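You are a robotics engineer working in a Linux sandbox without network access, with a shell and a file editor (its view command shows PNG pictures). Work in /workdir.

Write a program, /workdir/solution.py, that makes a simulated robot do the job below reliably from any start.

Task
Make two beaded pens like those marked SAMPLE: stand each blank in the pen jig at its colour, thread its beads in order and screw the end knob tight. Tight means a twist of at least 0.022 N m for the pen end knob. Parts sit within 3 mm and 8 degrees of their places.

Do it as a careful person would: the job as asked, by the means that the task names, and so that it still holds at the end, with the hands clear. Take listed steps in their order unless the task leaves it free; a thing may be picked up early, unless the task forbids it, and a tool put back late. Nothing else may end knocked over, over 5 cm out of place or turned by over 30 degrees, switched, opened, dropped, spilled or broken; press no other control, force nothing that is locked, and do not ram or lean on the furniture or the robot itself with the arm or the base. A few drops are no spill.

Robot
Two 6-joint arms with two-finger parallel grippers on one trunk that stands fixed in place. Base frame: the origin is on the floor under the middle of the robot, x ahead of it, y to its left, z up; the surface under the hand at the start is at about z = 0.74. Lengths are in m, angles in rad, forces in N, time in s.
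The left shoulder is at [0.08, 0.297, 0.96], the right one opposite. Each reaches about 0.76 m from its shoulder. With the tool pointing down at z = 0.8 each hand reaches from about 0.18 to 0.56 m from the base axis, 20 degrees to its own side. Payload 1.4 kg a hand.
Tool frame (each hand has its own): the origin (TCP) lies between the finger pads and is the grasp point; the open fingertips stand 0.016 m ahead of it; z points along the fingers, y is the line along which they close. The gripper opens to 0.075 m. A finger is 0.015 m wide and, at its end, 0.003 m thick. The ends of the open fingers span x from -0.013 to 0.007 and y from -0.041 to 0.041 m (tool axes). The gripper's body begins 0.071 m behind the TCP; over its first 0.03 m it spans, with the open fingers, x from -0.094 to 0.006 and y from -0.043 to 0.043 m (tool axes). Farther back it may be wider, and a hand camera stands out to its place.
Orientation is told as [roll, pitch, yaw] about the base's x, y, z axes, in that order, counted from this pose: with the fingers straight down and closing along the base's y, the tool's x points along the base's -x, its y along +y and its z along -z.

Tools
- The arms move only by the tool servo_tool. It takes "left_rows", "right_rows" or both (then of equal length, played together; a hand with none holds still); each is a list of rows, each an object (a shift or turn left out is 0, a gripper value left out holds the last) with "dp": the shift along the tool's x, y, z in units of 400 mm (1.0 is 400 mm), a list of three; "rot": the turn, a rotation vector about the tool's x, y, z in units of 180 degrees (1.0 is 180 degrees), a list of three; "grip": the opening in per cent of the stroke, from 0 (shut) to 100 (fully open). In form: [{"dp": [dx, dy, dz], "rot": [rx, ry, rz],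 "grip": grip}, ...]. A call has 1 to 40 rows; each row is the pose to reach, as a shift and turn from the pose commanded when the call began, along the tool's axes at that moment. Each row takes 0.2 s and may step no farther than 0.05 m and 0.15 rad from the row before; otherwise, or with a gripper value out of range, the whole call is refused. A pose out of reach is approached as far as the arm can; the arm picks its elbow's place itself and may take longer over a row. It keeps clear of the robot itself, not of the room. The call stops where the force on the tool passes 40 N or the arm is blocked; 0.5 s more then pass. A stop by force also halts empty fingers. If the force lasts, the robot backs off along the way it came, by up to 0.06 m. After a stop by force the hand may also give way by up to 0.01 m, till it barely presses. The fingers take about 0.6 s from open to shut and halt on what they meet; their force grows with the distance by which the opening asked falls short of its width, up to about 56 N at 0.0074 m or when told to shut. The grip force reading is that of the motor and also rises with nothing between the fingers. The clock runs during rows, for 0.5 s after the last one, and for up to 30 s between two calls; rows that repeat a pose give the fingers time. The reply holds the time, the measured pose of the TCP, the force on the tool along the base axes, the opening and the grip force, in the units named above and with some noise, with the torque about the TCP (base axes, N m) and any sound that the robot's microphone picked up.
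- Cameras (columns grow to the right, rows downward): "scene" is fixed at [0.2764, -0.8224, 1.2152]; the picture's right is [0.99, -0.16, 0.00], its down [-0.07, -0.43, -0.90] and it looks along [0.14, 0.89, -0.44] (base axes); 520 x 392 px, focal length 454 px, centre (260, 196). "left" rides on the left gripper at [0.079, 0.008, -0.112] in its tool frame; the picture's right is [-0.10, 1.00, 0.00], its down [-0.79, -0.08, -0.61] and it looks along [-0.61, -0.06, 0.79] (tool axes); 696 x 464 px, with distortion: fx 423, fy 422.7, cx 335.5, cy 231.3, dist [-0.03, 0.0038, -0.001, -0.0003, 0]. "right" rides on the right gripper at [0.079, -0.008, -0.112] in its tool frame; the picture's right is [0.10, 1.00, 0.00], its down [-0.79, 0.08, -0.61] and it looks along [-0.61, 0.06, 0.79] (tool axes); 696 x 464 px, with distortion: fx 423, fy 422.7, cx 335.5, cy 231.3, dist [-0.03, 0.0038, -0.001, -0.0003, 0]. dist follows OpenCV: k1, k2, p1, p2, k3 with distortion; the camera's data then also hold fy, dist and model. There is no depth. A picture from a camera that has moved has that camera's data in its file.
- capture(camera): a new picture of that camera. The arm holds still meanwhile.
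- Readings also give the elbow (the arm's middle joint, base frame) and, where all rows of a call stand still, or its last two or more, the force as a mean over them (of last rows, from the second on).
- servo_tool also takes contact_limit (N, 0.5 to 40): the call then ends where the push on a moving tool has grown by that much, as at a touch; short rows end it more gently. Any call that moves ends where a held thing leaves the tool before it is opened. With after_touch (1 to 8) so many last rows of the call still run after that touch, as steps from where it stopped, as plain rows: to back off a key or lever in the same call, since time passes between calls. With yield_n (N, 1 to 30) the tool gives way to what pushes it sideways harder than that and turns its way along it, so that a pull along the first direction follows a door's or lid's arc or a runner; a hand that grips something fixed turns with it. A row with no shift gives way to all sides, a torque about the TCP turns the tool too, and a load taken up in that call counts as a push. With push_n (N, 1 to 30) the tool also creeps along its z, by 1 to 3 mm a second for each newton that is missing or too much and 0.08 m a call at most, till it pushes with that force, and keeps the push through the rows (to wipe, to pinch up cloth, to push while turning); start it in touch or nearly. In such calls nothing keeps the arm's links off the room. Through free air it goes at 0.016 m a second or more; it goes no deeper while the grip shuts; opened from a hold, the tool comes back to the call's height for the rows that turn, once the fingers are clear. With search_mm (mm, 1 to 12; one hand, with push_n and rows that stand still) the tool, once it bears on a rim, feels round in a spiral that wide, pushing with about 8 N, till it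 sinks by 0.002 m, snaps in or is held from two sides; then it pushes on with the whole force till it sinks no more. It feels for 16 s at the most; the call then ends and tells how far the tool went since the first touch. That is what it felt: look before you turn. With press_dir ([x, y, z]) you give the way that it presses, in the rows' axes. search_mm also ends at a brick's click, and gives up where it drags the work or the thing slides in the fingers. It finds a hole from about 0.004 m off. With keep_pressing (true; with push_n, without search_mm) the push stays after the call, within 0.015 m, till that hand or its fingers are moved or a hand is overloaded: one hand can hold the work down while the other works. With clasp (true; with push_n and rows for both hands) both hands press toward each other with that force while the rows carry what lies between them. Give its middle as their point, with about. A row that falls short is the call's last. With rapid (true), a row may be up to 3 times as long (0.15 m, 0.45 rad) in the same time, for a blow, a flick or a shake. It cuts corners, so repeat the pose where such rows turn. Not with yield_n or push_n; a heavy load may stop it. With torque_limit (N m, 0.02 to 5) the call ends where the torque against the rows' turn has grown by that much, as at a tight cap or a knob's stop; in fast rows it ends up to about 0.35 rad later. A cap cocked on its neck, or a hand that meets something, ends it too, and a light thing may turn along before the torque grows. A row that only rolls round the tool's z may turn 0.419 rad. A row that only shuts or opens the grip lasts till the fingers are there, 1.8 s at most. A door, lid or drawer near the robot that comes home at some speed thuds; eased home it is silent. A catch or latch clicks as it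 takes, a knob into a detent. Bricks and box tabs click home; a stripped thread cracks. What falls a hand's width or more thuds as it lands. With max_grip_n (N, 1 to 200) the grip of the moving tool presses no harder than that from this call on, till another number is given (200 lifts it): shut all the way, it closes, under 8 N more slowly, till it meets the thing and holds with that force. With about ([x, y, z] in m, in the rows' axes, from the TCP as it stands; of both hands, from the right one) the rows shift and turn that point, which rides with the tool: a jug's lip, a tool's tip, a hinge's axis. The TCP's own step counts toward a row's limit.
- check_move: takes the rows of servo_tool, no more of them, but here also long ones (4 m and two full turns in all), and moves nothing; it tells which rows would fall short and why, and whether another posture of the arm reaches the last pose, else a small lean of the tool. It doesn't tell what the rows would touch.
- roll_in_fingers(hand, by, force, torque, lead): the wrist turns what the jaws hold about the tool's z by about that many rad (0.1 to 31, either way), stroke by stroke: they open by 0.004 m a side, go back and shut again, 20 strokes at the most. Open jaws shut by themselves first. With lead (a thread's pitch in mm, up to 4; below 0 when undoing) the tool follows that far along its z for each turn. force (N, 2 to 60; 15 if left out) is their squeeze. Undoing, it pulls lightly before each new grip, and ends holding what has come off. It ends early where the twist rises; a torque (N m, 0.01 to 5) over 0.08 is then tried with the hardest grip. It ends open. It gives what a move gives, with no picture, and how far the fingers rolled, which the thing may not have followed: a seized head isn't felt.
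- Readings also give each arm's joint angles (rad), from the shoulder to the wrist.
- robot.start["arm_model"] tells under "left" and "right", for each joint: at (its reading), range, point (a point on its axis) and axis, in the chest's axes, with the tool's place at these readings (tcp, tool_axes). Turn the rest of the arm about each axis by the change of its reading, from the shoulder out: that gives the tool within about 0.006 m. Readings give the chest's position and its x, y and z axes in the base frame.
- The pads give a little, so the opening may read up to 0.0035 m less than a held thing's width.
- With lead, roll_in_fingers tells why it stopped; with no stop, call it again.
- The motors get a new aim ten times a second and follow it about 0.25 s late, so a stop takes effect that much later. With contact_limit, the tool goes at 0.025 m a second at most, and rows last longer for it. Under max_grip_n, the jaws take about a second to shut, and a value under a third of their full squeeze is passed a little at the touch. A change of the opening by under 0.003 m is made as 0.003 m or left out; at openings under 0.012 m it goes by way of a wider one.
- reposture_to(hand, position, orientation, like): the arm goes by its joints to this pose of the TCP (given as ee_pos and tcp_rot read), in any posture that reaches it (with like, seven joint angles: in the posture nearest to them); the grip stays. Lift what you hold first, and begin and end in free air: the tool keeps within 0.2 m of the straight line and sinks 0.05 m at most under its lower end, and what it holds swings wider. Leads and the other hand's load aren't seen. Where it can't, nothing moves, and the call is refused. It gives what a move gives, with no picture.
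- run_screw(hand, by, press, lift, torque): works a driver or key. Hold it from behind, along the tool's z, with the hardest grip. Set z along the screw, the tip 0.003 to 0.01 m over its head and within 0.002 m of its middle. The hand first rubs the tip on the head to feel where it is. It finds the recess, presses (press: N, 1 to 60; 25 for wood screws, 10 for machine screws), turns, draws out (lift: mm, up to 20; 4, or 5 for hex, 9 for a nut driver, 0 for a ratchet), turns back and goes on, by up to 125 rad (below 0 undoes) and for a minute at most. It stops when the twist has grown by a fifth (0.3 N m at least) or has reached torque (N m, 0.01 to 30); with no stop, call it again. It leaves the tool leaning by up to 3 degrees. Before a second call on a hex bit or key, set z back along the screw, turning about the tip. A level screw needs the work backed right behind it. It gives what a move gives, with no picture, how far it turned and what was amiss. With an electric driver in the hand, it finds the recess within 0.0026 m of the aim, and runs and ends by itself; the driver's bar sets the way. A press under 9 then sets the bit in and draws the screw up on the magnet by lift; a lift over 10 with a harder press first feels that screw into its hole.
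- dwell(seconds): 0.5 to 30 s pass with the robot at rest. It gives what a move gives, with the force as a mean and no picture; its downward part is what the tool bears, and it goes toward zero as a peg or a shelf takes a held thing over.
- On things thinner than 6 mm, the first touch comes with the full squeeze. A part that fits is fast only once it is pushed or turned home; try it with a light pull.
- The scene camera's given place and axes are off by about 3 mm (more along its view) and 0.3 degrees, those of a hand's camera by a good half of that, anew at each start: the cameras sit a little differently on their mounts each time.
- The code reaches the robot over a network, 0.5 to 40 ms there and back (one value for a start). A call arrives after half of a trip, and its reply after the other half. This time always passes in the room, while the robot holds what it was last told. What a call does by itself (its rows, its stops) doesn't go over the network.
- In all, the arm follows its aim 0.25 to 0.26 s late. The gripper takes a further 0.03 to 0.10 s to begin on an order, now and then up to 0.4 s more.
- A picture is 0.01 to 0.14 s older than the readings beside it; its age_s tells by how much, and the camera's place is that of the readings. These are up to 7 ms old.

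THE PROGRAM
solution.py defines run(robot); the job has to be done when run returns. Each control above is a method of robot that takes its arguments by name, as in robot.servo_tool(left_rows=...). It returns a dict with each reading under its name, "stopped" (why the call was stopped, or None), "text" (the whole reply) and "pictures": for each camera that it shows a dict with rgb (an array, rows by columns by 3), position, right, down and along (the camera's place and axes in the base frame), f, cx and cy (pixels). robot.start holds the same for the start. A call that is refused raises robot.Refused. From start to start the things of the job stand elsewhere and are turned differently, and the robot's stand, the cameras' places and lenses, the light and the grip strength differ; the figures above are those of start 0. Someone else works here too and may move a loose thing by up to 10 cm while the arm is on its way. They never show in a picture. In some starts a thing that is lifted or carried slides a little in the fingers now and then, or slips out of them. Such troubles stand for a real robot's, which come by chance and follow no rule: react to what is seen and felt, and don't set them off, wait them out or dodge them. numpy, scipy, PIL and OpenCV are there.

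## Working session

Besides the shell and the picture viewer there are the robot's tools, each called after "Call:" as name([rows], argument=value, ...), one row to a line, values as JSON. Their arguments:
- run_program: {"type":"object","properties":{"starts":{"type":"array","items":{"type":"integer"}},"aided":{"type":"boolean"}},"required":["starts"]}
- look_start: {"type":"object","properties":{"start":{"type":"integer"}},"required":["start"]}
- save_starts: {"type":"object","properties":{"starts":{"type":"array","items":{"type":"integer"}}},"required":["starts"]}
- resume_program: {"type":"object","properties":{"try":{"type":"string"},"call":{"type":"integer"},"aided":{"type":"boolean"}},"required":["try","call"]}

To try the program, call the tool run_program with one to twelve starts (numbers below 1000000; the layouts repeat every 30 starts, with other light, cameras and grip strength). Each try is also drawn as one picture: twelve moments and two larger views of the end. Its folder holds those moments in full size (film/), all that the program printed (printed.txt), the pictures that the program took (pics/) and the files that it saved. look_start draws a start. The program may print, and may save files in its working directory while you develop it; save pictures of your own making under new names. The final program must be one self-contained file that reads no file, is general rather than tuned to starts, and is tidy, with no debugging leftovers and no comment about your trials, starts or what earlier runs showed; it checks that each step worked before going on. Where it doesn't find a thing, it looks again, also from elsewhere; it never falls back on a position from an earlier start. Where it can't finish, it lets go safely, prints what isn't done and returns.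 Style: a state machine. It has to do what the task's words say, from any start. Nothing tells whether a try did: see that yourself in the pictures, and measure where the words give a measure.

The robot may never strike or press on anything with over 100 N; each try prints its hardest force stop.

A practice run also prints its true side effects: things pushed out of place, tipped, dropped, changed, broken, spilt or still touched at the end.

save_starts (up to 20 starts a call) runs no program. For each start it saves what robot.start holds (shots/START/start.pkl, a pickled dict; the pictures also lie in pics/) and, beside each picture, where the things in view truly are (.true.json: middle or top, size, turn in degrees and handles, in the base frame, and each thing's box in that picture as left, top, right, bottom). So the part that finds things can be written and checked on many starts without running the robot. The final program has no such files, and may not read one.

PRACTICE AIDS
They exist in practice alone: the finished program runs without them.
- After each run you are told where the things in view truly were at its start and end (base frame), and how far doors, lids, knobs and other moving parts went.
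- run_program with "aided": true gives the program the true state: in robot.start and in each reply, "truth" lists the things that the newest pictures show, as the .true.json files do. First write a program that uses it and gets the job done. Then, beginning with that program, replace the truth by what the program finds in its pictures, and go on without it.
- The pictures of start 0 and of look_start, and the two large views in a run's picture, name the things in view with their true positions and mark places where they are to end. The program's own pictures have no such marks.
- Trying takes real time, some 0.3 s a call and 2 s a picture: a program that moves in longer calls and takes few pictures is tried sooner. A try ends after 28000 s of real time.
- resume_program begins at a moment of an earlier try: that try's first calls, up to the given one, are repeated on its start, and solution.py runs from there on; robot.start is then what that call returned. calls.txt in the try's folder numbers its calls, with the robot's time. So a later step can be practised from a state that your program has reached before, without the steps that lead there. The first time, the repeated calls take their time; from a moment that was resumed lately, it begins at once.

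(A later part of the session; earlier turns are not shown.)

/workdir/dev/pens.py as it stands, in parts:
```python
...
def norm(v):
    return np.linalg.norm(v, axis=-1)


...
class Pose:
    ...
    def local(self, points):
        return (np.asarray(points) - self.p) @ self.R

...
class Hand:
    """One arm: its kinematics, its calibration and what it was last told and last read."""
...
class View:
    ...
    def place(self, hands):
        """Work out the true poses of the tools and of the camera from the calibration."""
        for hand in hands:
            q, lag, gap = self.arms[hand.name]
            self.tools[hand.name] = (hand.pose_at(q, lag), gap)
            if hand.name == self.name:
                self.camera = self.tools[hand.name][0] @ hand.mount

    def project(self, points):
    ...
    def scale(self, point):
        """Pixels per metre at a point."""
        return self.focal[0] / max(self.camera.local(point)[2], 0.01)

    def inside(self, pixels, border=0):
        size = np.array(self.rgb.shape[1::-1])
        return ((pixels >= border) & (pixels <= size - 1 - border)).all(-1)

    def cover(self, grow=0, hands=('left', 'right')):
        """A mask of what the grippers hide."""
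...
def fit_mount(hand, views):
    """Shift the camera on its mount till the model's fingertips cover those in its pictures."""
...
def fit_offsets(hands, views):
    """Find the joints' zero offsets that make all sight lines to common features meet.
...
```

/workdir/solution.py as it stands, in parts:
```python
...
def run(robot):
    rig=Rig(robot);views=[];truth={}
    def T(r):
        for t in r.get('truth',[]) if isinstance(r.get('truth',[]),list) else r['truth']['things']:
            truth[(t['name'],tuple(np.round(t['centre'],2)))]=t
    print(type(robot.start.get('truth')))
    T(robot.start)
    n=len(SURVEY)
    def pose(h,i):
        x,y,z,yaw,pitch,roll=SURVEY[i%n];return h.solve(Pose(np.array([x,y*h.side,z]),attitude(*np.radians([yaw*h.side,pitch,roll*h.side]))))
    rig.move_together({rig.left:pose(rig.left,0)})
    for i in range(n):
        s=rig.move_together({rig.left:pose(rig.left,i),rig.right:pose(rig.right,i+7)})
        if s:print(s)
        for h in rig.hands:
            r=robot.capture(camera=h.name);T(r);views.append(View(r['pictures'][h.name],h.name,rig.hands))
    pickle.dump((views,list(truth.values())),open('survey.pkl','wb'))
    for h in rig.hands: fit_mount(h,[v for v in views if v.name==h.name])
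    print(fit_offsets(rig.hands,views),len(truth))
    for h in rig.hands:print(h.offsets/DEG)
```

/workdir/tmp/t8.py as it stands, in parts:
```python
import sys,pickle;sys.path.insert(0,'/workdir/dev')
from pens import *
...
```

Call:
run_program(starts=[1,2,5,8,10,11,16,17,18,22,28], aided=true)

```text
start 1: the program ran to its end; ended at 30 s after 43 calls; force stops 0; side effects: none; picture: runs/011_start1/film.png
truly, at the start (base frame, m): pink pen blank middle [0.64, 0.003, 0.827], turned -89.0 degrees; cream ball bead middle [0.47, -0.26, 0.749], turned 15.0 degrees; gold spacer bead middle [0.368, -0.295, 0.752], turned -36.0 degrees; red book bead middle [0.543, 0.109, 0.751], turned 36.0 degrees; gold spacer bead middle [0.604, -0.115, 0.744], turned 174.0 degrees; pink ball bead middle [0.434, -0.049, 0.748], turned -141.0 degrees; teal pen blank middle [0.639, 0.063, 0.827], turned -89.0 degrees; purple cube bead middle [0.446, 0.069, 0.755], turned 180.0 degrees; yellow daisy bead middle [0.534, -0.414, 0.745], turned -87.0 degrees; white barrel bead middle [0.551, -0.202, 0.75], turned -9.0 degrees; gold spacer bead middle [0.355, -0.149, 0.752], turned 22.0 degrees; green ball bead middle [0.508, 0.036, 0.748], turned -17.0 degrees; pen end knob middle [0.546, 0.071, 0.748], turned -146.0 degrees; pen end knob middle [0.389, 0.086, 0.756], turned -82.0 degrees; orange cube bead middle [0.362, -0.232, 0.755], turned -93.0 degrees; bead board middle [0.387, -0.21, 0.746], turned -93.0 degrees
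truly, at the end (base frame, m): pink pen blank middle [0.64, 0.003, 0.827], turned -89.0 degrees; cream ball bead middle [0.47, -0.26, 0.749], turned 15.0 degrees; gold spacer bead middle [0.368, -0.295, 0.752], turned -36.0 degrees; red book bead middle [0.543, 0.109, 0.751], turned 36.0 degrees; gold spacer bead middle [0.604, -0.115, 0.744], turned 174.0 degrees; pink ball bead middle [0.434, -0.049, 0.748], turned -141.0 degrees; teal pen blank middle [0.639, 0.063, 0.827], turned -89.0 degrees; purple cube bead middle [0.446, 0.069, 0.755], turned 180.0 degrees; yellow daisy bead middle [0.534, -0.414, 0.745], turned -87.0 degrees; white barrel bead middle [0.551, -0.202, 0.75], turned -9.0 degrees; gold spacer bead middle [0.355, -0.149, 0.752], turned 22.0 degrees; green ball bead middle [0.508, 0.036, 0.748], turned -17.0 degrees; pen end knob middle [0.546, 0.071, 0.748], turned -146.0 degrees; pen end knob middle [0.389, 0.086, 0.756], turned -82.0 degrees; blue ball bead middle [0.376, 0.178, 0.756], turned -82.0 degrees; letter f block middle [0.453, 0.285, 0.752], turned -95.0 degrees
<class 'list'>
(np.float64(0.3132577238951897), np.int64(801)) 24
[-1.49  0.2   0.15  2.45  1.28 -5.85]
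[ 1.72 -0.31 -0.09 -2.2  -0.84  2.22]

start 2: the program ran to its end; ended at 31 s after 43 calls; force stops 0; side effects: none; picture: runs/011_start2/film.png
truly, at the start (base frame, m): pink pen blank middle [0.625, 0.035, 0.827], turned -98.0 degrees; cream ball bead middle [0.554, -0.321, 0.748], turned 37.0 degrees; gold spacer bead middle [0.435, -0.388, 0.752], turned 98.0 degrees; red book bead middle [0.491, 0.168, 0.759], turned -96.0 degrees; gold spacer bead middle [0.539, -0.193, 0.744], turned -177.0 degrees; pink ball bead middle [0.415, -0.002, 0.748], turned -96.0 degrees; teal pen blank middle [0.633, 0.094, 0.827], turned -98.0 degrees; purple cube bead middle [0.515, 0.106, 0.752], turned 38.0 degrees; yellow daisy bead middle [0.495, -0.497, 0.745], turned 49.0 degrees; white barrel bead middle [0.365, -0.292, 0.758], turned 70.0 degrees; gold spacer bead middle [0.368, -0.339, 0.752], turned -131.0 degrees; green ball bead middle [0.48, 0.076, 0.756], turned -96.0 degrees; pen end knob middle [0.496, 0.213, 0.756], turned -96.0 degrees; pen end knob middle [0.438, 0.127, 0.756], turned -96.0 degrees; blue ball bead middle [0.448, 0.219, 0.756], turned -96.0 degrees; bead board middle [0.464, 0.147, 0.746], turned -96.0 degrees
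truly, at the end (base frame, m): pink pen blank middle [0.625, 0.035, 0.827], turned -98.0 degrees; cream ball bead middle [0.554, -0.321, 0.748], turned 37.0 degrees; gold spacer bead middle [0.435, -0.388, 0.752], turned 98.0 degrees; red book bead middle [0.491, 0.168, 0.759], turned -96.0 degrees; gold spacer bead middle [0.539, -0.193, 0.744], turned -177.0 degrees; pink ball bead middle [0.415, -0.002, 0.748], turned -96.0 degrees; teal pen blank middle [0.633, 0.094, 0.827], turned -98.0 degrees; purple cube bead middle [0.515, 0.106, 0.752], turned 38.0 degrees; yellow daisy bead middle [0.495, -0.497, 0.745], turned 49.0 degrees; white barrel bead middle [0.365, -0.292, 0.758], turned 70.0 degrees; gold spacer bead middle [0.368, -0.339, 0.752], turned -131.0 degrees; green ball bead middle [0.48, 0.076, 0.756], turned -96.0 degrees; pen end knob middle [0.496, 0.213, 0.756], turned -96.0 degrees; pen end knob middle [0.438, 0.127, 0.756], turned -96.0 degrees; letter f block middle [0.453, 0.285, 0.752], turned -95.0 degrees; blue ball bead middle [0.448, 0.219, 0.756], turned -96.0 degrees
<class 'list'>
(np.float64(0.3793103448275862), np.int64(616)) 24
[ 0.24  0.27 -0.29  1.61  0.33  0.85]
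[-0.24 -0.16  0.37  1.01 -0.68 -1.45]

start 5: the program ran to its end; ended at 31 s after 43 calls; force stops 0; side effects: none; picture: runs/011_start5/film.png
truly, at the start (base frame, m): pink pen blank middle [0.686, 0.018, 0.827], turned -77.0 degrees; cream ball bead middle [0.507, -0.323, 0.756], turned -90.0 degrees; gold spacer bead middle [0.426, -0.446, 0.744], turned 28.0 degrees; red book bead middle [0.498, 0.12, 0.749], turned 137.0 degrees; gold spacer bead middle [0.593, -0.18, 0.744], turned 55.0 degrees; pink ball bead middle [0.393, 0.007, 0.748], turned 147.0 degrees; teal pen blank middle [0.673, 0.077, 0.827], turned -77.0 degrees; purple cube bead middle [0.442, 0.115, 0.755], turned -110.0 degrees; yellow daisy bead middle [0.649, -0.378, 0.745], turned 109.0 degrees; white barrel bead middle [0.341, -0.261, 0.75], turned -56.0 degrees; gold spacer bead middle [0.416, -0.276, 0.744], turned 148.0 degrees; green ball bead middle [0.604, 0.031, 0.748], turned 135.0 degrees; pen end knob middle [0.483, 0.191, 0.756], turned 90.0 degrees; pen end knob middle [0.397, 0.131, 0.756], turned -110.0 degrees; blue ball bead middle [0.429, 0.218, 0.756], turned -110.0 degrees; bead board middle [0.427, 0.145, 0.746], turned -110.0 degrees
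truly, at the end (base frame, m): pink pen blank middle [0.686, 0.018, 0.827], turned -77.0 degrees; cream ball bead middle [0.507, -0.323, 0.756], turned -90.0 degrees; gold spacer bead middle [0.426, -0.446, 0.744], turned 28.0 degrees; red book bead middle [0.498, 0.12, 0.749], turned 137.0 degrees; gold spacer bead middle [0.593, -0.18, 0.744], turned 55.0 degrees; pink ball bead middle [0.393, 0.007, 0.748], turned 147.0 degrees; teal pen blank middle [0.673, 0.077, 0.827], turned -77.0 degrees; purple cube bead middle [0.442, 0.115, 0.755], turned -110.0 degrees; yellow daisy bead middle [0.649, -0.378, 0.745], turned 109.0 degrees; white barrel bead middle [0.341, -0.261, 0.75], turned -56.0 degrees; gold spacer bead middle [0.416, -0.276, 0.744], turned 148.0 degrees; green ball bead middle [0.604, 0.031, 0.748], turned 135.0 degrees; pen end knob middle [0.483, 0.191, 0.756], turned 90.0 degrees; pen end knob middle [0.397, 0.131, 0.756], turned -110.0 degrees; blue ball bead middle [0.429, 0.218, 0.756], turned -110.0 degrees; letter f block middle [0.453, 0.285, 0.752], turned -95.0 degrees
<class 'list'>
(np.float64(0.3506768189509306), np.int64(829)) 22
[ 1.16  0.58 -0.48 -0.13  0.24 -1.45]
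[-0.67  0.39  0.2   1.82  0.    0.01]

start 8: the program ran to its end; ended at 31 s after 43 calls; force stops 0; side effects: none; picture: runs/011_start8/film.png
truly, at the start (base frame, m): pink pen blank middle [0.625, 0.092, 0.827], turned -123.0 degrees; cream ball bead middle [0.531, -0.256, 0.749], turned -132.0 degrees; gold spacer bead middle [0.441, -0.33, 0.752], turned -58.0 degrees; red book bead middle [0.514, 0.171, 0.759], turned 21.0 degrees; gold spacer bead middle [0.392, -0.189, 0.752], turned -112.0 degrees; pink ball bead middle [0.434, 0.01, 0.748], turned -37.0 degrees; teal pen blank middle [0.657, 0.143, 0.827], turned -123.0 degrees; purple cube bead middle [0.519, 0.122, 0.755], turned 23.0 degrees; yellow daisy bead middle [0.618, -0.399, 0.745], turned -19.0 degrees; white barrel bead middle [0.369, -0.213, 0.758], turned -58.0 degrees; gold spacer bead middle [0.393, -0.252, 0.752], turned -58.0 degrees; green ball bead middle [0.638, -0.082, 0.748], turned -149.0 degrees; pen end knob middle [0.541, 0.216, 0.756], turned -93.0 degrees; pen end knob middle [0.325, -0.035, 0.748], turned 38.0 degrees; letter f block middle [0.453, 0.285, 0.752], turned -95.0 degrees; blue ball bead middle [0.493, 0.218, 0.756], turned -93.0 degrees
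truly, at the end (base frame, m): pink pen blank middle [0.625, 0.092, 0.827], turned -123.0 degrees; gold spacer bead middle [0.441, -0.33, 0.752], turned -58.0 degrees; red book bead middle [0.514, 0.171, 0.759], turned 21.0 degrees; pink ball bead middle [0.434, 0.01, 0.748], turned -37.0 degrees; teal pen blank middle [0.657, 0.143, 0.827], turned -123.0 degrees; purple cube bead middle [0.519, 0.122, 0.755], turned 23.0 degrees; yellow daisy bead middle [0.618, -0.399, 0.745], turned -19.0 degrees; green ball bead middle [0.638, -0.082, 0.748], turned -149.0 degrees; pen end knob middle [0.541, 0.216, 0.756], turned -93.0 degrees; pen end knob middle [0.325, -0.035, 0.748], turned 38.0 degrees; letter f block middle [0.453, 0.285, 0.752], turned -95.0 degrees; letter l block middle [0.453, 0.345, 0.752], turned -94.0 degrees; letter r block middle [0.453, 0.405, 0.752], turned -85.0 degrees; blue ball bead middle [0.493, 0.218, 0.756], turned -93.0 degrees; letter e block middle [0.52, 0.285, 0.752], turned -89.0 degrees; letter e block middle [0.52, 0.345, 0.752], turned -90.0 degrees
<class 'list'>
(np.float64(0.37395577395577395), np.int64(761)) 23
[ 2.98  0.2  -0.33 -3.84  0.35  1.57]
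[-2.44  0.38  0.15  2.96  1.42 -1.7 ]

start 10: the program ran to its end; ended at 30 s after 43 calls; force stops 0; side effects: none; picture: runs/011_start10/film.png
truly, at the start (base frame, m): pink pen blank middle [0.685, 0.02, 0.827], turned -70.0 degrees; cream ball bead middle [0.413, -0.306, 0.756], turned -102.0 degrees; gold spacer bead middle [0.367, -0.332, 0.752], turned -142.0 degrees; red book bead middle [0.573, 0.076, 0.751], turned -27.0 degrees; gold spacer bead middle [0.547, -0.208, 0.744], turned -65.0 degrees; pink ball bead middle [0.403, 0.014, 0.748], turned 74.0 degrees; teal pen blank middle [0.665, 0.077, 0.827], turned -70.0 degrees; purple cube bead middle [0.44, 0.159, 0.755], turned -104.0 degrees; yellow daisy bead middle [0.53, -0.417, 0.745], turned -105.0 degrees; white barrel bead middle [0.386, -0.206, 0.758], turned -102.0 degrees; gold spacer bead middle [0.391, -0.262, 0.752], turned 43.0 degrees; green ball bead middle [0.496, 0.089, 0.748], turned 5.0 degrees; pen end knob middle [0.488, 0.222, 0.747], turned 77.0 degrees; pen end knob middle [0.393, 0.171, 0.756], turned -104.0 degrees; bead board middle [0.422, 0.187, 0.746], turned -104.0 degrees; blue ball bead middle [0.415, 0.26, 0.756], turned -104.0 degrees
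truly, at the end (base frame, m): pink pen blank middle [0.685, 0.02, 0.827], turned -70.0 degrees; cream ball bead middle [0.413, -0.306, 0.756], turned -102.0 degrees; gold spacer bead middle [0.367, -0.332, 0.752], turned -142.0 degrees; red book bead middle [0.573, 0.076, 0.751], turned -27.0 degrees; pink ball bead middle [0.403, 0.014, 0.748], turned 74.0 degrees; teal pen blank middle [0.665, 0.077, 0.827], turned -70.0 degrees; purple cube bead middle [0.44, 0.159, 0.755], turned -104.0 degrees; yellow daisy bead middle [0.53, -0.417, 0.745], turned -105.0 degrees; green ball bead middle [0.496, 0.089, 0.748], turned 5.0 degrees; pen end knob middle [0.488, 0.222, 0.747], turned 77.0 degrees; pen end knob middle [0.393, 0.171, 0.756], turned -104.0 degrees; blue ball bead middle [0.415, 0.26, 0.756], turned -104.0 degrees; letter f block middle [0.453, 0.335, 0.752], turned -95.0 degrees; bead board middle [0.422, 0.187, 0.746], turned -104.0 degrees; letter l block middle [0.453, 0.395, 0.752], turned -94.0 degrees; letter r block middle [0.453, 0.455, 0.752], turned -85.0 degrees
<class 'list'>
(np.float64(0.40585009140767825), np.int64(888)) 25
[ 0.18  0.25  0.16 -1.51 -0.61 -0.62]
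[ 0.78  0.32  0.34 -1.3   2.25 -0.19]

start 11: the program ran to its end; ended at 30 s after 43 calls; force stops 0; side effects: none; picture: runs/011_start11/film.png
truly, at the start (base frame, m): pink pen blank middle [0.6, -0.01, 0.827], turned -107.0 degrees; cream ball bead middle [0.471, -0.28, 0.749], turned 45.0 degrees; gold spacer bead middle [0.368, -0.286, 0.752], turned -119.0 degrees; red book bead middle [0.43, 0.18, 0.749], turned -166.0 degrees; gold spacer bead middle [0.552, -0.155, 0.744], turned -173.0 degrees; pink ball bead middle [0.521, 0.101, 0.748], turned -95.0 degrees; teal pen blank middle [0.617, 0.048, 0.827], turned -107.0 degrees; purple cube bead middle [0.469, 0.092, 0.747], turned -75.0 degrees; yellow daisy bead middle [0.546, -0.257, 0.745], turned 81.0 degrees; white barrel bead middle [0.445, -0.184, 0.758], turned -15.0 degrees; gold spacer bead middle [0.413, -0.206, 0.752], turned -119.0 degrees; green ball bead middle [0.532, 0.045, 0.748], turned 25.0 degrees; pen end knob middle [0.387, 0.231, 0.756], turned -84.0 degrees; pen end knob middle [0.349, 0.134, 0.756], turned -84.0 degrees; blue ball bead middle [0.339, 0.226, 0.756], turned -84.0 degrees; bead board middle [0.37, 0.16, 0.746], turned -84.0 degrees
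truly, at the end (base frame, m): pink pen blank middle [0.6, -0.01, 0.827], turned -107.0 degrees; gold spacer bead middle [0.368, -0.286, 0.752], turned -119.0 degrees; red book bead middle [0.43, 0.18, 0.749], turned -166.0 degrees; pink ball bead middle [0.521, 0.101, 0.748], turned -95.0 degrees; teal pen blank middle [0.617, 0.048, 0.827], turned -107.0 degrees; purple cube bead middle [0.469, 0.092, 0.747], turned -75.0 degrees; gold spacer bead middle [0.413, -0.206, 0.752], turned -119.0 degrees; green ball bead middle [0.532, 0.045, 0.748], turned 25.0 degrees; pen end knob middle [0.387, 0.231, 0.756], turned -84.0 degrees; pen end knob middle [0.349, 0.134, 0.756], turned -84.0 degrees; blue ball bead middle [0.339, 0.226, 0.756], turned -84.0 degrees; bead board middle [0.37, 0.16, 0.746], turned -84.0 degrees; letter f block middle [0.453, 0.335, 0.752], turned -95.0 degrees; letter l block middle [0.453, 0.395, 0.752], turned -94.0 degrees; orange cube bead middle [0.39, -0.246, 0.755], turned -119.0 degrees; letter r block middle [0.453, 0.455, 0.752], turned -85.0 degrees
<class 'list'>
(np.float64(0.35731300619342543), np.int64(750)) 23
[ 0.42  0.55 -0.06  1.23 -1.9   3.22]
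[-1.05  0.87  0.21  3.27 -0.46 -3.22]

start 16: the program ran to its end; ended at 30 s after 43 calls; force stops 0; side effects: none; picture: runs/011_start16/film.png
truly, at the start (base frame, m): pink pen blank middle [0.666, 0.033, 0.827], turned -105.0 degrees; cream ball bead middle [0.382, -0.249, 0.756], turned -54.0 degrees; gold spacer bead middle [0.37, -0.314, 0.752], turned -54.0 degrees; red book bead middle [0.442, 0.214, 0.759], turned -89.0 degrees; gold spacer bead middle [0.547, -0.161, 0.744], turned -66.0 degrees; pink ball bead middle [0.387, 0.0, 0.748], turned -48.0 degrees; teal pen blank middle [0.681, 0.091, 0.827], turned -105.0 degrees; purple cube bead middle [0.598, 0.059, 0.747], turned 178.0 degrees; yellow daisy bead middle [0.4, -0.384, 0.745], turned 12.0 degrees; white barrel bead middle [0.576, -0.082, 0.75], turned 43.0 degrees; gold spacer bead middle [0.288, -0.25, 0.748], turned 146.0 degrees; green ball bead middle [0.56, 0.018, 0.748], turned 84.0 degrees; pen end knob middle [0.458, 0.265, 0.756], turned -88.0 degrees; pen end knob middle [0.395, 0.142, 0.756], turned -5.0 degrees; blue ball bead middle [0.41, 0.263, 0.756], turned -88.0 degrees; bead board middle [0.437, 0.195, 0.746], turned -88.0 degrees
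truly, at the end (base frame, m): pink pen blank middle [0.666, 0.033, 0.827], turned -105.0 degrees; cream ball bead middle [0.382, -0.249, 0.756], turned -54.0 degrees; gold spacer bead middle [0.37, -0.314, 0.752], turned -54.0 degrees; red book bead middle [0.442, 0.214, 0.759], turned -89.0 degrees; pink ball bead middle [0.387, 0.0, 0.748], turned -48.0 degrees; teal pen blank middle [0.681, 0.091, 0.827], turned -105.0 degrees; purple cube bead middle [0.598, 0.059, 0.747], turned 178.0 degrees; yellow daisy bead middle [0.4, -0.384, 0.745], turned 12.0 degrees; white barrel bead middle [0.576, -0.082, 0.75], turned 43.0 degrees; gold spacer bead middle [0.288, -0.25, 0.748], turned 146.0 degrees; green ball bead middle [0.56, 0.018, 0.748], turned 84.0 degrees; pen end knob middle [0.458, 0.265, 0.756], turned -88.0 degrees; pen end knob middle [0.395, 0.142, 0.756], turned -5.0 degrees; blue ball bead middle [0.41, 0.263, 0.756], turned -88.0 degrees; letter f block middle [0.453, 0.335, 0.752], turned -95.0 degrees; bead board middle [0.437, 0.195, 0.746], turned -88.0 degrees
<class 'list'>
(np.float64(0.3883051621745089), np.int64(850)) 22
[-0.53  0.3   0.09  1.81  0.88 -1.73]
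[ 1.26 -0.21  0.38 -0.56  1.18  1.46]

start 17: the program ran to its end; ended at 33 s after 43 calls; force stops 0; side effects: none; picture: runs/011_start17/film.png
truly, at the start (base frame, m): pink pen blank middle [0.695, -0.042, 0.827], turned -106.0 degrees; cream ball bead middle [0.601, -0.409, 0.748], turned -134.0 degrees; gold spacer bead middle [0.476, -0.483, 0.744], turned -180.0 degrees; red book bead middle [0.549, 0.004, 0.751], turned 8.0 degrees; gold spacer bead middle [0.626, -0.175, 0.744], turned -5.0 degrees; pink ball bead middle [0.39, -0.061, 0.748], turned 81.0 degrees; teal pen blank middle [0.711, 0.016, 0.827], turned -106.0 degrees; purple cube bead middle [0.485, 0.123, 0.747], turned -148.0 degrees; yellow daisy bead middle [0.532, -0.483, 0.745], turned 87.0 degrees; white barrel bead middle [0.348, -0.163, 0.75], turned 75.0 degrees; gold spacer bead middle [0.459, -0.327, 0.752], turned -90.0 degrees; green ball bead middle [0.487, 0.039, 0.756], turned -52.0 degrees; pen end knob middle [0.412, 0.178, 0.756], turned -59.0 degrees; pen end knob middle [0.418, 0.074, 0.756], turned -59.0 degrees; blue ball bead middle [0.371, 0.153, 0.756], turned -59.0 degrees; bead board middle [0.427, 0.106, 0.746], turned -59.0 degrees
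truly, at the end (base frame, m): pink pen blank middle [0.695, -0.042, 0.827], turned -106.0 degrees; cream ball bead middle [0.601, -0.409, 0.748], turned -134.0 degrees; gold spacer bead middle [0.476, -0.483, 0.744], turned -180.0 degrees; red book bead middle [0.549, 0.004, 0.751], turned 8.0 degrees; gold spacer bead middle [0.626, -0.175, 0.744], turned -5.0 degrees; pink ball bead middle [0.39, -0.061, 0.748], turned 81.0 degrees; teal pen blank middle [0.711, 0.016, 0.827], turned -106.0 degrees; purple cube bead middle [0.485, 0.123, 0.747], turned -148.0 degrees; yellow daisy bead middle [0.532, -0.483, 0.745], turned 87.0 degrees; white barrel bead middle [0.348, -0.163, 0.75], turned 75.0 degrees; gold spacer bead middle [0.459, -0.327, 0.752], turned -90.0 degrees; green ball bead middle [0.487, 0.039, 0.756], turned -52.0 degrees; pen end knob middle [0.412, 0.178, 0.756], turned -59.0 degrees; pen end knob middle [0.418, 0.074, 0.756], turned -59.0 degrees; blue ball bead middle [0.371, 0.153, 0.756], turned -59.0 degrees; letter l block middle [0.453, 0.295, 0.752], turned -94.0 degrees
<class 'list'>
(np.float64(0.45219298245614037), np.int64(1031)) 23
[ 0.54  0.11 -0.07 -2.23  0.34  2.17]
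[-0.61  0.25 -0.42 -0.68 -0.5   3.62]

start 18: the program ran to its end; ended at 31 s after 43 calls; force stops 0; side effects: none; picture: runs/011_start18/film.png
truly, at the start (base frame, m): pink pen blank middle [0.624, 0.057, 0.827], turned -124.0 degrees; cream ball bead middle [0.487, -0.341, 0.756], turned 23.0 degrees; gold spacer bead middle [0.446, -0.365, 0.752], turned -90.0 degrees; red book bead middle [0.459, 0.18, 0.759], turned -98.0 degrees; gold spacer bead middle [0.483, -0.169, 0.747], turned -131.0 degrees; pink ball bead middle [0.356, -0.001, 0.748], turned -103.0 degrees; teal pen blank middle [0.658, 0.107, 0.827], turned -124.0 degrees; purple cube bead middle [0.452, 0.134, 0.755], turned -98.0 degrees; yellow daisy bead middle [0.56, -0.349, 0.745], turned 147.0 degrees; white barrel bead middle [0.46, -0.145, 0.747], turned 156.0 degrees; gold spacer bead middle [0.269, -0.221, 0.744], turned 137.0 degrees; green ball bead middle [0.425, -0.073, 0.748], turned 96.0 degrees; pen end knob middle [0.545, 0.122, 0.748], turned -169.0 degrees; pen end knob middle [0.403, 0.151, 0.756], turned 167.0 degrees; blue ball bead middle [0.418, 0.232, 0.756], turned -98.0 degrees; bead board middle [0.432, 0.16, 0.746], turned -98.0 degrees
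truly, at the end (base frame, m): pink pen blank middle [0.624, 0.057, 0.827], turned -124.0 degrees; cream ball bead middle [0.487, -0.341, 0.756], turned 23.0 degrees; gold spacer bead middle [0.446, -0.365, 0.752], turned -90.0 degrees; red book bead middle [0.459, 0.18, 0.759], turned -98.0 degrees; gold spacer bead middle [0.483, -0.169, 0.747], turned -131.0 degrees; pink ball bead middle [0.356, -0.001, 0.748], turned -103.0 degrees; teal pen blank middle [0.658, 0.107, 0.827], turned -124.0 degrees; purple cube bead middle [0.452, 0.134, 0.755], turned -98.0 degrees; yellow daisy bead middle [0.56, -0.349, 0.745], turned 147.0 degrees; white barrel bead middle [0.46, -0.145, 0.747], turned 156.0 degrees; gold spacer bead middle [0.269, -0.221, 0.744], turned 137.0 degrees; green ball bead middle [0.425, -0.073, 0.748], turned 96.0 degrees; pen end knob middle [0.545, 0.122, 0.748], turned -169.0 degrees; pen end knob middle [0.403, 0.151, 0.756], turned 167.0 degrees; blue ball bead middle [0.418, 0.232, 0.756], turned -98.0 degrees; letter f block middle [0.453, 0.285, 0.752], turned -95.0 degrees
<class 'list'>
(np.float64(0.3822246455834242), np.int64(701)) 22
[ 0.3   0.61  0.05  0.07 -0.77  0.83]
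[-0.69  0.31  0.43  0.92 -0.81 -1.86]

start 22: the program ran to its end; ended at 30 s after 43 calls; force stops 0; side effects: none; picture: runs/011_start22/film.png
truly, at the start (base frame, m): pink pen blank middle [0.602, -0.005, 0.827], turned -73.0 degrees; cream ball bead middle [0.523, -0.382, 0.756], turned -45.0 degrees; gold spacer bead middle [0.41, -0.256, 0.744], turned 86.0 degrees; red book bead middle [0.438, 0.179, 0.759], turned -76.0 degrees; gold spacer bead middle [0.577, -0.289, 0.744], turned -62.0 degrees; pink ball bead middle [0.429, -0.043, 0.748], turned -64.0 degrees; teal pen blank middle [0.585, 0.052, 0.827], turned -73.0 degrees; purple cube bead middle [0.449, 0.134, 0.755], turned -76.0 degrees; yellow daisy bead middle [0.542, -0.438, 0.753], turned -160.0 degrees; white barrel bead middle [0.42, -0.158, 0.75], turned 138.0 degrees; gold spacer bead middle [0.486, -0.323, 0.752], turned -97.0 degrees; green ball bead middle [0.426, 0.017, 0.748], turned -133.0 degrees; pen end knob middle [0.491, 0.218, 0.747], turned -83.0 degrees; pen end knob middle [0.402, 0.122, 0.756], turned -76.0 degrees; blue ball bead middle [0.38, 0.212, 0.756], turned -76.0 degrees; bead board middle [0.42, 0.15, 0.746], turned -76.0 degrees
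truly, at the end (base frame, m): pink pen blank middle [0.602, -0.005, 0.827], turned -73.0 degrees; cream ball bead middle [0.523, -0.382, 0.756], turned -45.0 degrees; gold spacer bead middle [0.41, -0.256, 0.744], turned 86.0 degrees; red book bead middle [0.438, 0.179, 0.759], turned -76.0 degrees; gold spacer bead middle [0.577, -0.289, 0.744], turned -62.0 degrees; pink ball bead middle [0.429, -0.043, 0.748], turned -64.0 degrees; teal pen blank middle [0.585, 0.052, 0.827], turned -73.0 degrees; purple cube bead middle [0.449, 0.134, 0.755], turned -76.0 degrees; yellow daisy bead middle [0.542, -0.438, 0.753], turned -160.0 degrees; white barrel bead middle [0.42, -0.158, 0.75], turned 138.0 degrees; gold spacer bead middle [0.486, -0.323, 0.752], turned -97.0 degrees; green ball bead middle [0.426, 0.017, 0.748], turned -133.0 degrees; pen end knob middle [0.491, 0.218, 0.747], turned -83.0 degrees; pen end knob middle [0.402, 0.122, 0.756], turned -76.0 degrees; blue ball bead middle [0.38, 0.212, 0.756], turned -76.0 degrees; letter f block middle [0.453, 0.285, 0.752], turned -95.0 degrees
<class 'list'>
(np.float64(0.3729227761485826), np.int64(763)) 23
[ 0.39  0.19  0.23  1.07 -0.2   3.82]
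[-0.78  0.11  0.18  2.28 -1.56 -1.05]

start 28: the program ran to its end; ended at 31 s after 43 calls; force stops 0; side effects: none; picture: runs/011_start28/film.png
truly, at the start (base frame, m): pink pen blank middle [0.654, -0.001, 0.827], turned -115.0 degrees; cream ball bead middle [0.434, -0.347, 0.756], turned -89.0 degrees; gold spacer bead middle [0.541, -0.403, 0.744], turned 44.0 degrees; red book bead middle [0.497, 0.125, 0.759], turned -66.0 degrees; gold spacer bead middle [0.554, -0.245, 0.744], turned 83.0 degrees; pink ball bead middle [0.381, -0.05, 0.748], turned -115.0 degrees; teal pen blank middle [0.679, 0.054, 0.827], turned -115.0 degrees; purple cube bead middle [0.515, 0.083, 0.755], turned -66.0 degrees; yellow daisy bead middle [0.443, -0.443, 0.745], turned 33.0 degrees; white barrel bead middle [0.509, -0.277, 0.75], turned -85.0 degrees; gold spacer bead middle [0.386, -0.301, 0.752], turned -89.0 degrees; green ball bead middle [0.626, -0.082, 0.748], turned 135.0 degrees; pen end knob middle [0.536, 0.17, 0.747], turned -104.0 degrees; pen end knob middle [0.464, 0.068, 0.756], turned 91.0 degrees; blue ball bead middle [0.434, 0.147, 0.756], turned -66.0 degrees; letter f block middle [0.453, 0.235, 0.752], turned -95.0 degrees
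truly, at the end (base frame, m): pink pen blank middle [0.654, -0.001, 0.827], turned -115.0 degrees; cream ball bead middle [0.434, -0.347, 0.756], turned -89.0 degrees; gold spacer bead middle [0.541, -0.403, 0.744], turned 44.0 degrees; red book bead middle [0.497, 0.125, 0.759], turned -66.0 degrees; gold spacer bead middle [0.554, -0.245, 0.744], turned 83.0 degrees; pink ball bead middle [0.381, -0.05, 0.748], turned -115.0 degrees; teal pen blank middle [0.679, 0.054, 0.827], turned -115.0 degrees; purple cube bead middle [0.515, 0.083, 0.755], turned -66.0 degrees; yellow daisy bead middle [0.443, -0.443, 0.745], turned 33.0 degrees; white barrel bead middle [0.509, -0.277, 0.75], turned -85.0 degrees; gold spacer bead middle [0.386, -0.301, 0.752], turned -89.0 degrees; green ball bead middle [0.626, -0.082, 0.748], turned 135.0 degrees; pen end knob middle [0.536, 0.17, 0.747], turned -104.0 degrees; pen end knob middle [0.464, 0.068, 0.756], turned 91.0 degrees; letter l block middle [0.453, 0.295, 0.752], turned -94.0 degrees; letter f block middle [0.453, 0.235, 0.752], turned -95.0 degrees
<class 'list'>
(np.float64(0.41240364400840923), np.int64(1177)) 21
[ 0.25  0.31 -0.21 -0.61 -0.52  0.57]
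[ 0.45  0.23 -0.05  0.16  2.31  0.56]
```

```bash
cd /workdir; cat > dev/data.py <<'E'
import sys,pickle,glob,os;sys.path.insert(0,'/workdir/dev')
from pens import *
np.set_printoptions(precision=2,suppress=True,linewidth=200)
def surveys():
    return sorted(glob.glob('/workdir/runs/01[01]_start*/survey.pkl'),key=lambda f:int(f.split('start')[1].split('/')[0]))
def load(f,cache=True):
    c=f.replace('survey.pkl','calib.pkl')
    views,truth=pickle.load(open(f,'rb'))
    hands=[Hand(n,np.array([0,0,.96])) for n in('left','right')]
    if cache and os.path.exists(c):
        for h,(m,o) in zip(hands,pickle.load(open(c,'rb'))): h.mount,h.offsets=m,o
    else:
        for h in hands: fit_mount(h,[v for v in views if v.name==h.name])
        for v in views:v.place(hands)
        fit_offsets(hands,views);pickle.dump([(h.mount,h.offsets) for h in hands],open(c,'wb'))
    for v in views:v.place(hands)
    return hands,views,truth
def num(f): return int(f.split('start')[1].split('/')[0])
def sheet(ims,cols,out,sc=1):
    ims=[cv2.resize(i,None,fx=sc,fy=sc,interpolation=cv2.INTER_AREA if sc<1 else cv2.INTER_CUBIC) if sc!=1 else i for i in ims]
    ims=[np.dstack([i]*3) if i.ndim==2 else i for i in ims]
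    H=max(i.shape[0] for i in ims);W=max(i.shape[1] for i in ims)
    ims=[cv2.copyMakeBorder(np.uint8(np.clip(i,0,255)),0,H-i.shape[0]+1,0,W-i.shape[1]+1,0) for i in ims]
    while len(ims)%cols: ims.append(ims[0]*0)
    cv2.imwrite(out,np.vstack([np.hstack(ims[i:i+cols]) for i in range(0,len(ims),cols)])[...,::-1])
E
cat > tmp/c3.py <<'E'
import sys;sys.path.insert(0,'/workdir/dev')
from data import *
hands,views,truth=load(surveys()[1])
print([t['name'] for t in truth])
ims=[]
for v in views:
    im=v.rgb.copy()
    for t in truth:
        if v.camera.local(t['centre'])[2]>0.05:
            x,y=v.project(np.array(t['centre']));cv2.circle(im,(int(x*16),int(y*16)),int(v.scale(t['centre'])*.014*16),(255,0,0),1,cv2.LINE_AA,4)
    ims.append(im[::-1,::-1])
sheet(ims,5,'tmp/a.png',.5)
E
python tmp/c3.py
```

```text
['pink pen blank', 'cream ball bead', 'gold spacer bead', 'red book bead', 'gold spacer bead', 'pink ball bead', 'teal pen blank', 'purple cube bead', 'yellow daisy bead', 'white barrel bead', 'gold spacer bead', 'green ball bead', 'pen end knob', 'pen end knob', 'orange cube bead', 'bead board', 'letter l block', 'letter r block', 'letter e block', 'letter a block', 'letter e block', 'letter f block', 'bead board', 'blue ball bead']
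```

View /workdir/tmp/a.png

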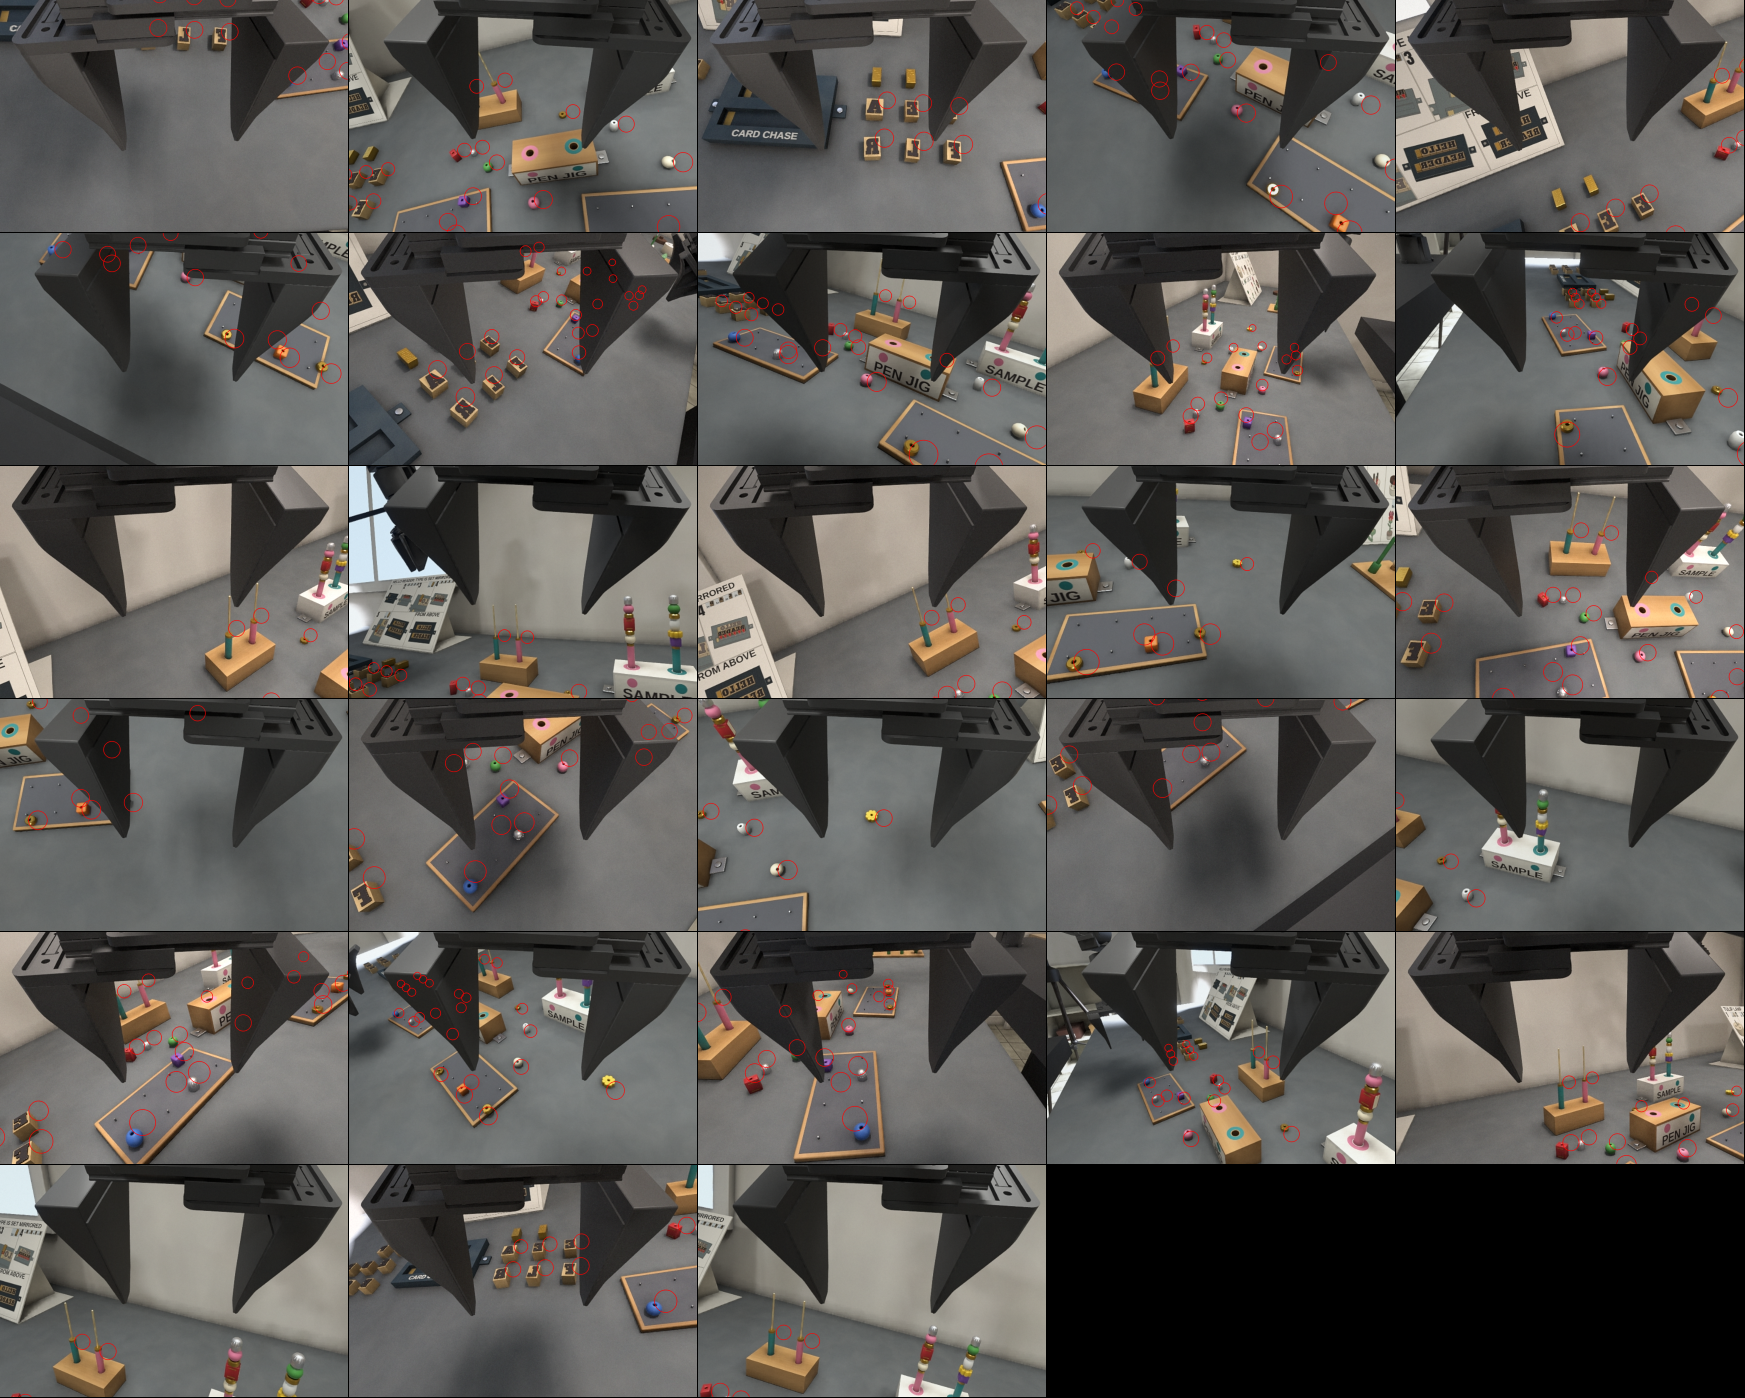

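```bash
cd /workdir; cat > tmp/c4.py <<'E'
import sys;sys.path.insert(0,'/workdir/dev')
from data import *
from scipy.optimize import least_squares
H={'blue ball bead':(205,240),'green ball bead':(85,140),'pink ball bead':(315,350),'purple cube bead':(255,295),'yellow daisy bead':(42,62),'red book bead':(348,370),'orange cube bead':(15,30)}
def blobs(v,truth):
    hsv=cv2.cvtColor(v.rgb.astype(np.float32)/255,cv2.COLOR_RGB2HSV);cov=v.cover(8);out=[]
    for t in truth:
        if t['name'] not in H or t['tilt']>20: continue
        c=np.array(t['centre']);a,b=H[t['name']]
        if v.camera.local(c)[2]<.05 or norm(c-v.camera.p)>.5:continue
        m=((hsv[...,0]-a)%360<b-a)&(hsv[...,1]>(.7 if 'orange' in t['name'] else .35))&(hsv[...,2]>.08)
        m=cv2.morphologyEx(np.uint8(m),cv2.MORPH_CLOSE,np.ones((3,3)))
        n,lab,st,ce=cv2.connectedComponentsWithStats(m);px=v.project(c);s=v.scale(c)
        best=None
        for i in range(1,n):
            if norm(ce[i]-px)<.035*s and .4<st[i,4]/(s*.009)**2/3.14<2.5:
                ys,xs=np.nonzero(lab==i);hull=cv2.convexHull(np.c_[xs,ys]);M=cv2.moments(hull)
                if cov[ys,xs].any() or not v.inside(np.c_[xs,ys],2).all() or M['m00']<1:continue
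                p=np.array([M['m10'],M['m01']])/M['m00']
                if best is None or norm(p-px)<norm(best-px):best=p
        if best is not None: out.append((c,best))
    return out
allobs={}
for f in surveys():
    hands,views,truth=load(f);obs=[(v,c,p) for v in views for c,p in blobs(v,truth)];allobs[num(f)]=[(views.index(v),c,p) for v,c,p in obs]
    for h in hands:
        own=[v for v in views if v.name==h.name]
        fit_offsets(hands,own);o=h.offsets.copy();b=h.base.copy()
        O=[(v,c,p) for v,c,p in obs if v.name==h.name]
        def res(x):
            h.offsets=o+[x[0]*DEG,0,0,0,0,0];h.base=b+x[1:4]*MM;r=[]
            for v in own:v.place([h])
            return np.concatenate([v.project(c)-p for v,c,p in O])
        s=least_squares(res,np.zeros(4),loss='soft_l1');print(num(f),h.name[0],len(O),'j1 %.2f'%s.x[0],'base',s.x[1:],'others',o[1:]/DEG,'res %.2f'%np.median(abs(s.fun)))
        h.base=b
pickle.dump(allobs,open('tmp/obs.pkl','wb'))
E
python tmp/c4.py
```

```text
0 l 25 j1 0.09 base [ 6.66 -4.28  6.83] others [ 0.35  0.11  0.51  1.   -2.07] res 1.14
0 r 17 j1 -0.37 base [ 4.73 -5.51  3.03] others [-0.06 -0.25  0.48 -1.2   3.15] res 0.81
1 l 21 j1 0.02 base [12.13 -6.36 -2.6 ] others [-0.38 -0.11  2.91  1.23 -5.84] res 0.67
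1 r 18 j1 -0.12 base [-5.42 -3.13  6.18] others [ 0.14 -0.01 -2.46 -0.79  2.26] res 0.35
2 l 18 j1 0.14 base [9.73 0.08 2.6 ] others [ 0.27 -0.35  1.7   0.35  0.86] res 0.44
2 r 12 j1 -0.39 base [9.26 2.23 4.33] others [-0.13  0.37  0.99 -0.69 -1.44] res 0.65
5 l 19 j1 0.16 base [ 2.36 -1.87  5.66] others [ 0.54 -0.41 -0.16  0.27 -1.43] res 0.84
5 r 12 j1 0.65 base [15.83 -6.3   6.76] others [ 0.59  0.21  1.63 -0.04 -0.02] res 1.16
8 l 22 j1 -0.01 base [-13.63  -0.68  10.17] others [ 0.54 -0.21 -4.    0.44  1.61] res 0.78
8 r 16 j1 0.57 base [19.26  2.97  5.84] others [ 0.38  0.05  3.11  1.45 -1.71] res 1.05
10 l 18 j1 0.08 base [1.14 0.27 8.75] others [ 0.41  0.36 -1.76 -0.55 -0.6 ] res 0.69
10 r 13 j1 0.73 base [0.84 2.59 4.75] others [-0.05  0.19 -0.98  2.24 -0.17] res 1.21
11 l 15 j1 -0.77 base [9.67 3.85 7.54] others [ 0.49 -0.05  1.22 -1.95  3.22] res 0.90
11 r 10 j1 -0.02 base [20.67  0.28  8.47] others [ 0.65  0.32  3.23 -0.51 -3.22] res 0.88
16 l 23 j1 0.17 base [11.7  -2.56  4.27] others [ 0.25  0.01  1.93  0.88 -1.73] res 0.63
16 r 15 j1 0.31 base [2.78 1.29 5.24] others [-0.17  0.47 -0.67  1.18  1.46] res 0.68
17 l 15 j1 -0.08 base [-5.71  1.06  6.47] others [ 0.25 -0.08 -2.21  0.32  2.19] res 0.62
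17 r 16 j1 -0.03 base [-1.06 -2.73  2.86] others [-0.1  -0.44 -0.6  -0.59  3.58] res 0.51
18 l 20 j1 -0.03 base [7.67 2.99 5.31] others [ 0.54  0.07  0.03 -0.78  0.86] res 0.39
18 r 19 j1 -0.23 base [10.29 -0.96  1.99] others [-0.26  0.44  0.88 -0.8  -1.75] res 1.38
22 l 18 j1 -0.09 base [8.99 3.05 2.81] others [ 0.06  0.23  1.07 -0.24  3.82] res 0.28
22 r 16 j1 -0.45 base [14.06 -1.11  2.1 ] others [-0.07  0.19  2.26 -1.63 -1.01] res 0.69
28 l 14 j1 -0.18 base [0.95 0.29 7.64] others [ 0.55 -0.23 -0.6  -0.48  0.59] res 0.71
28 r 12 j1 0.83 base [5.61 0.47 6.15] others [ 0.06 -0.03  0.2   2.29  0.53] res 0.58
```

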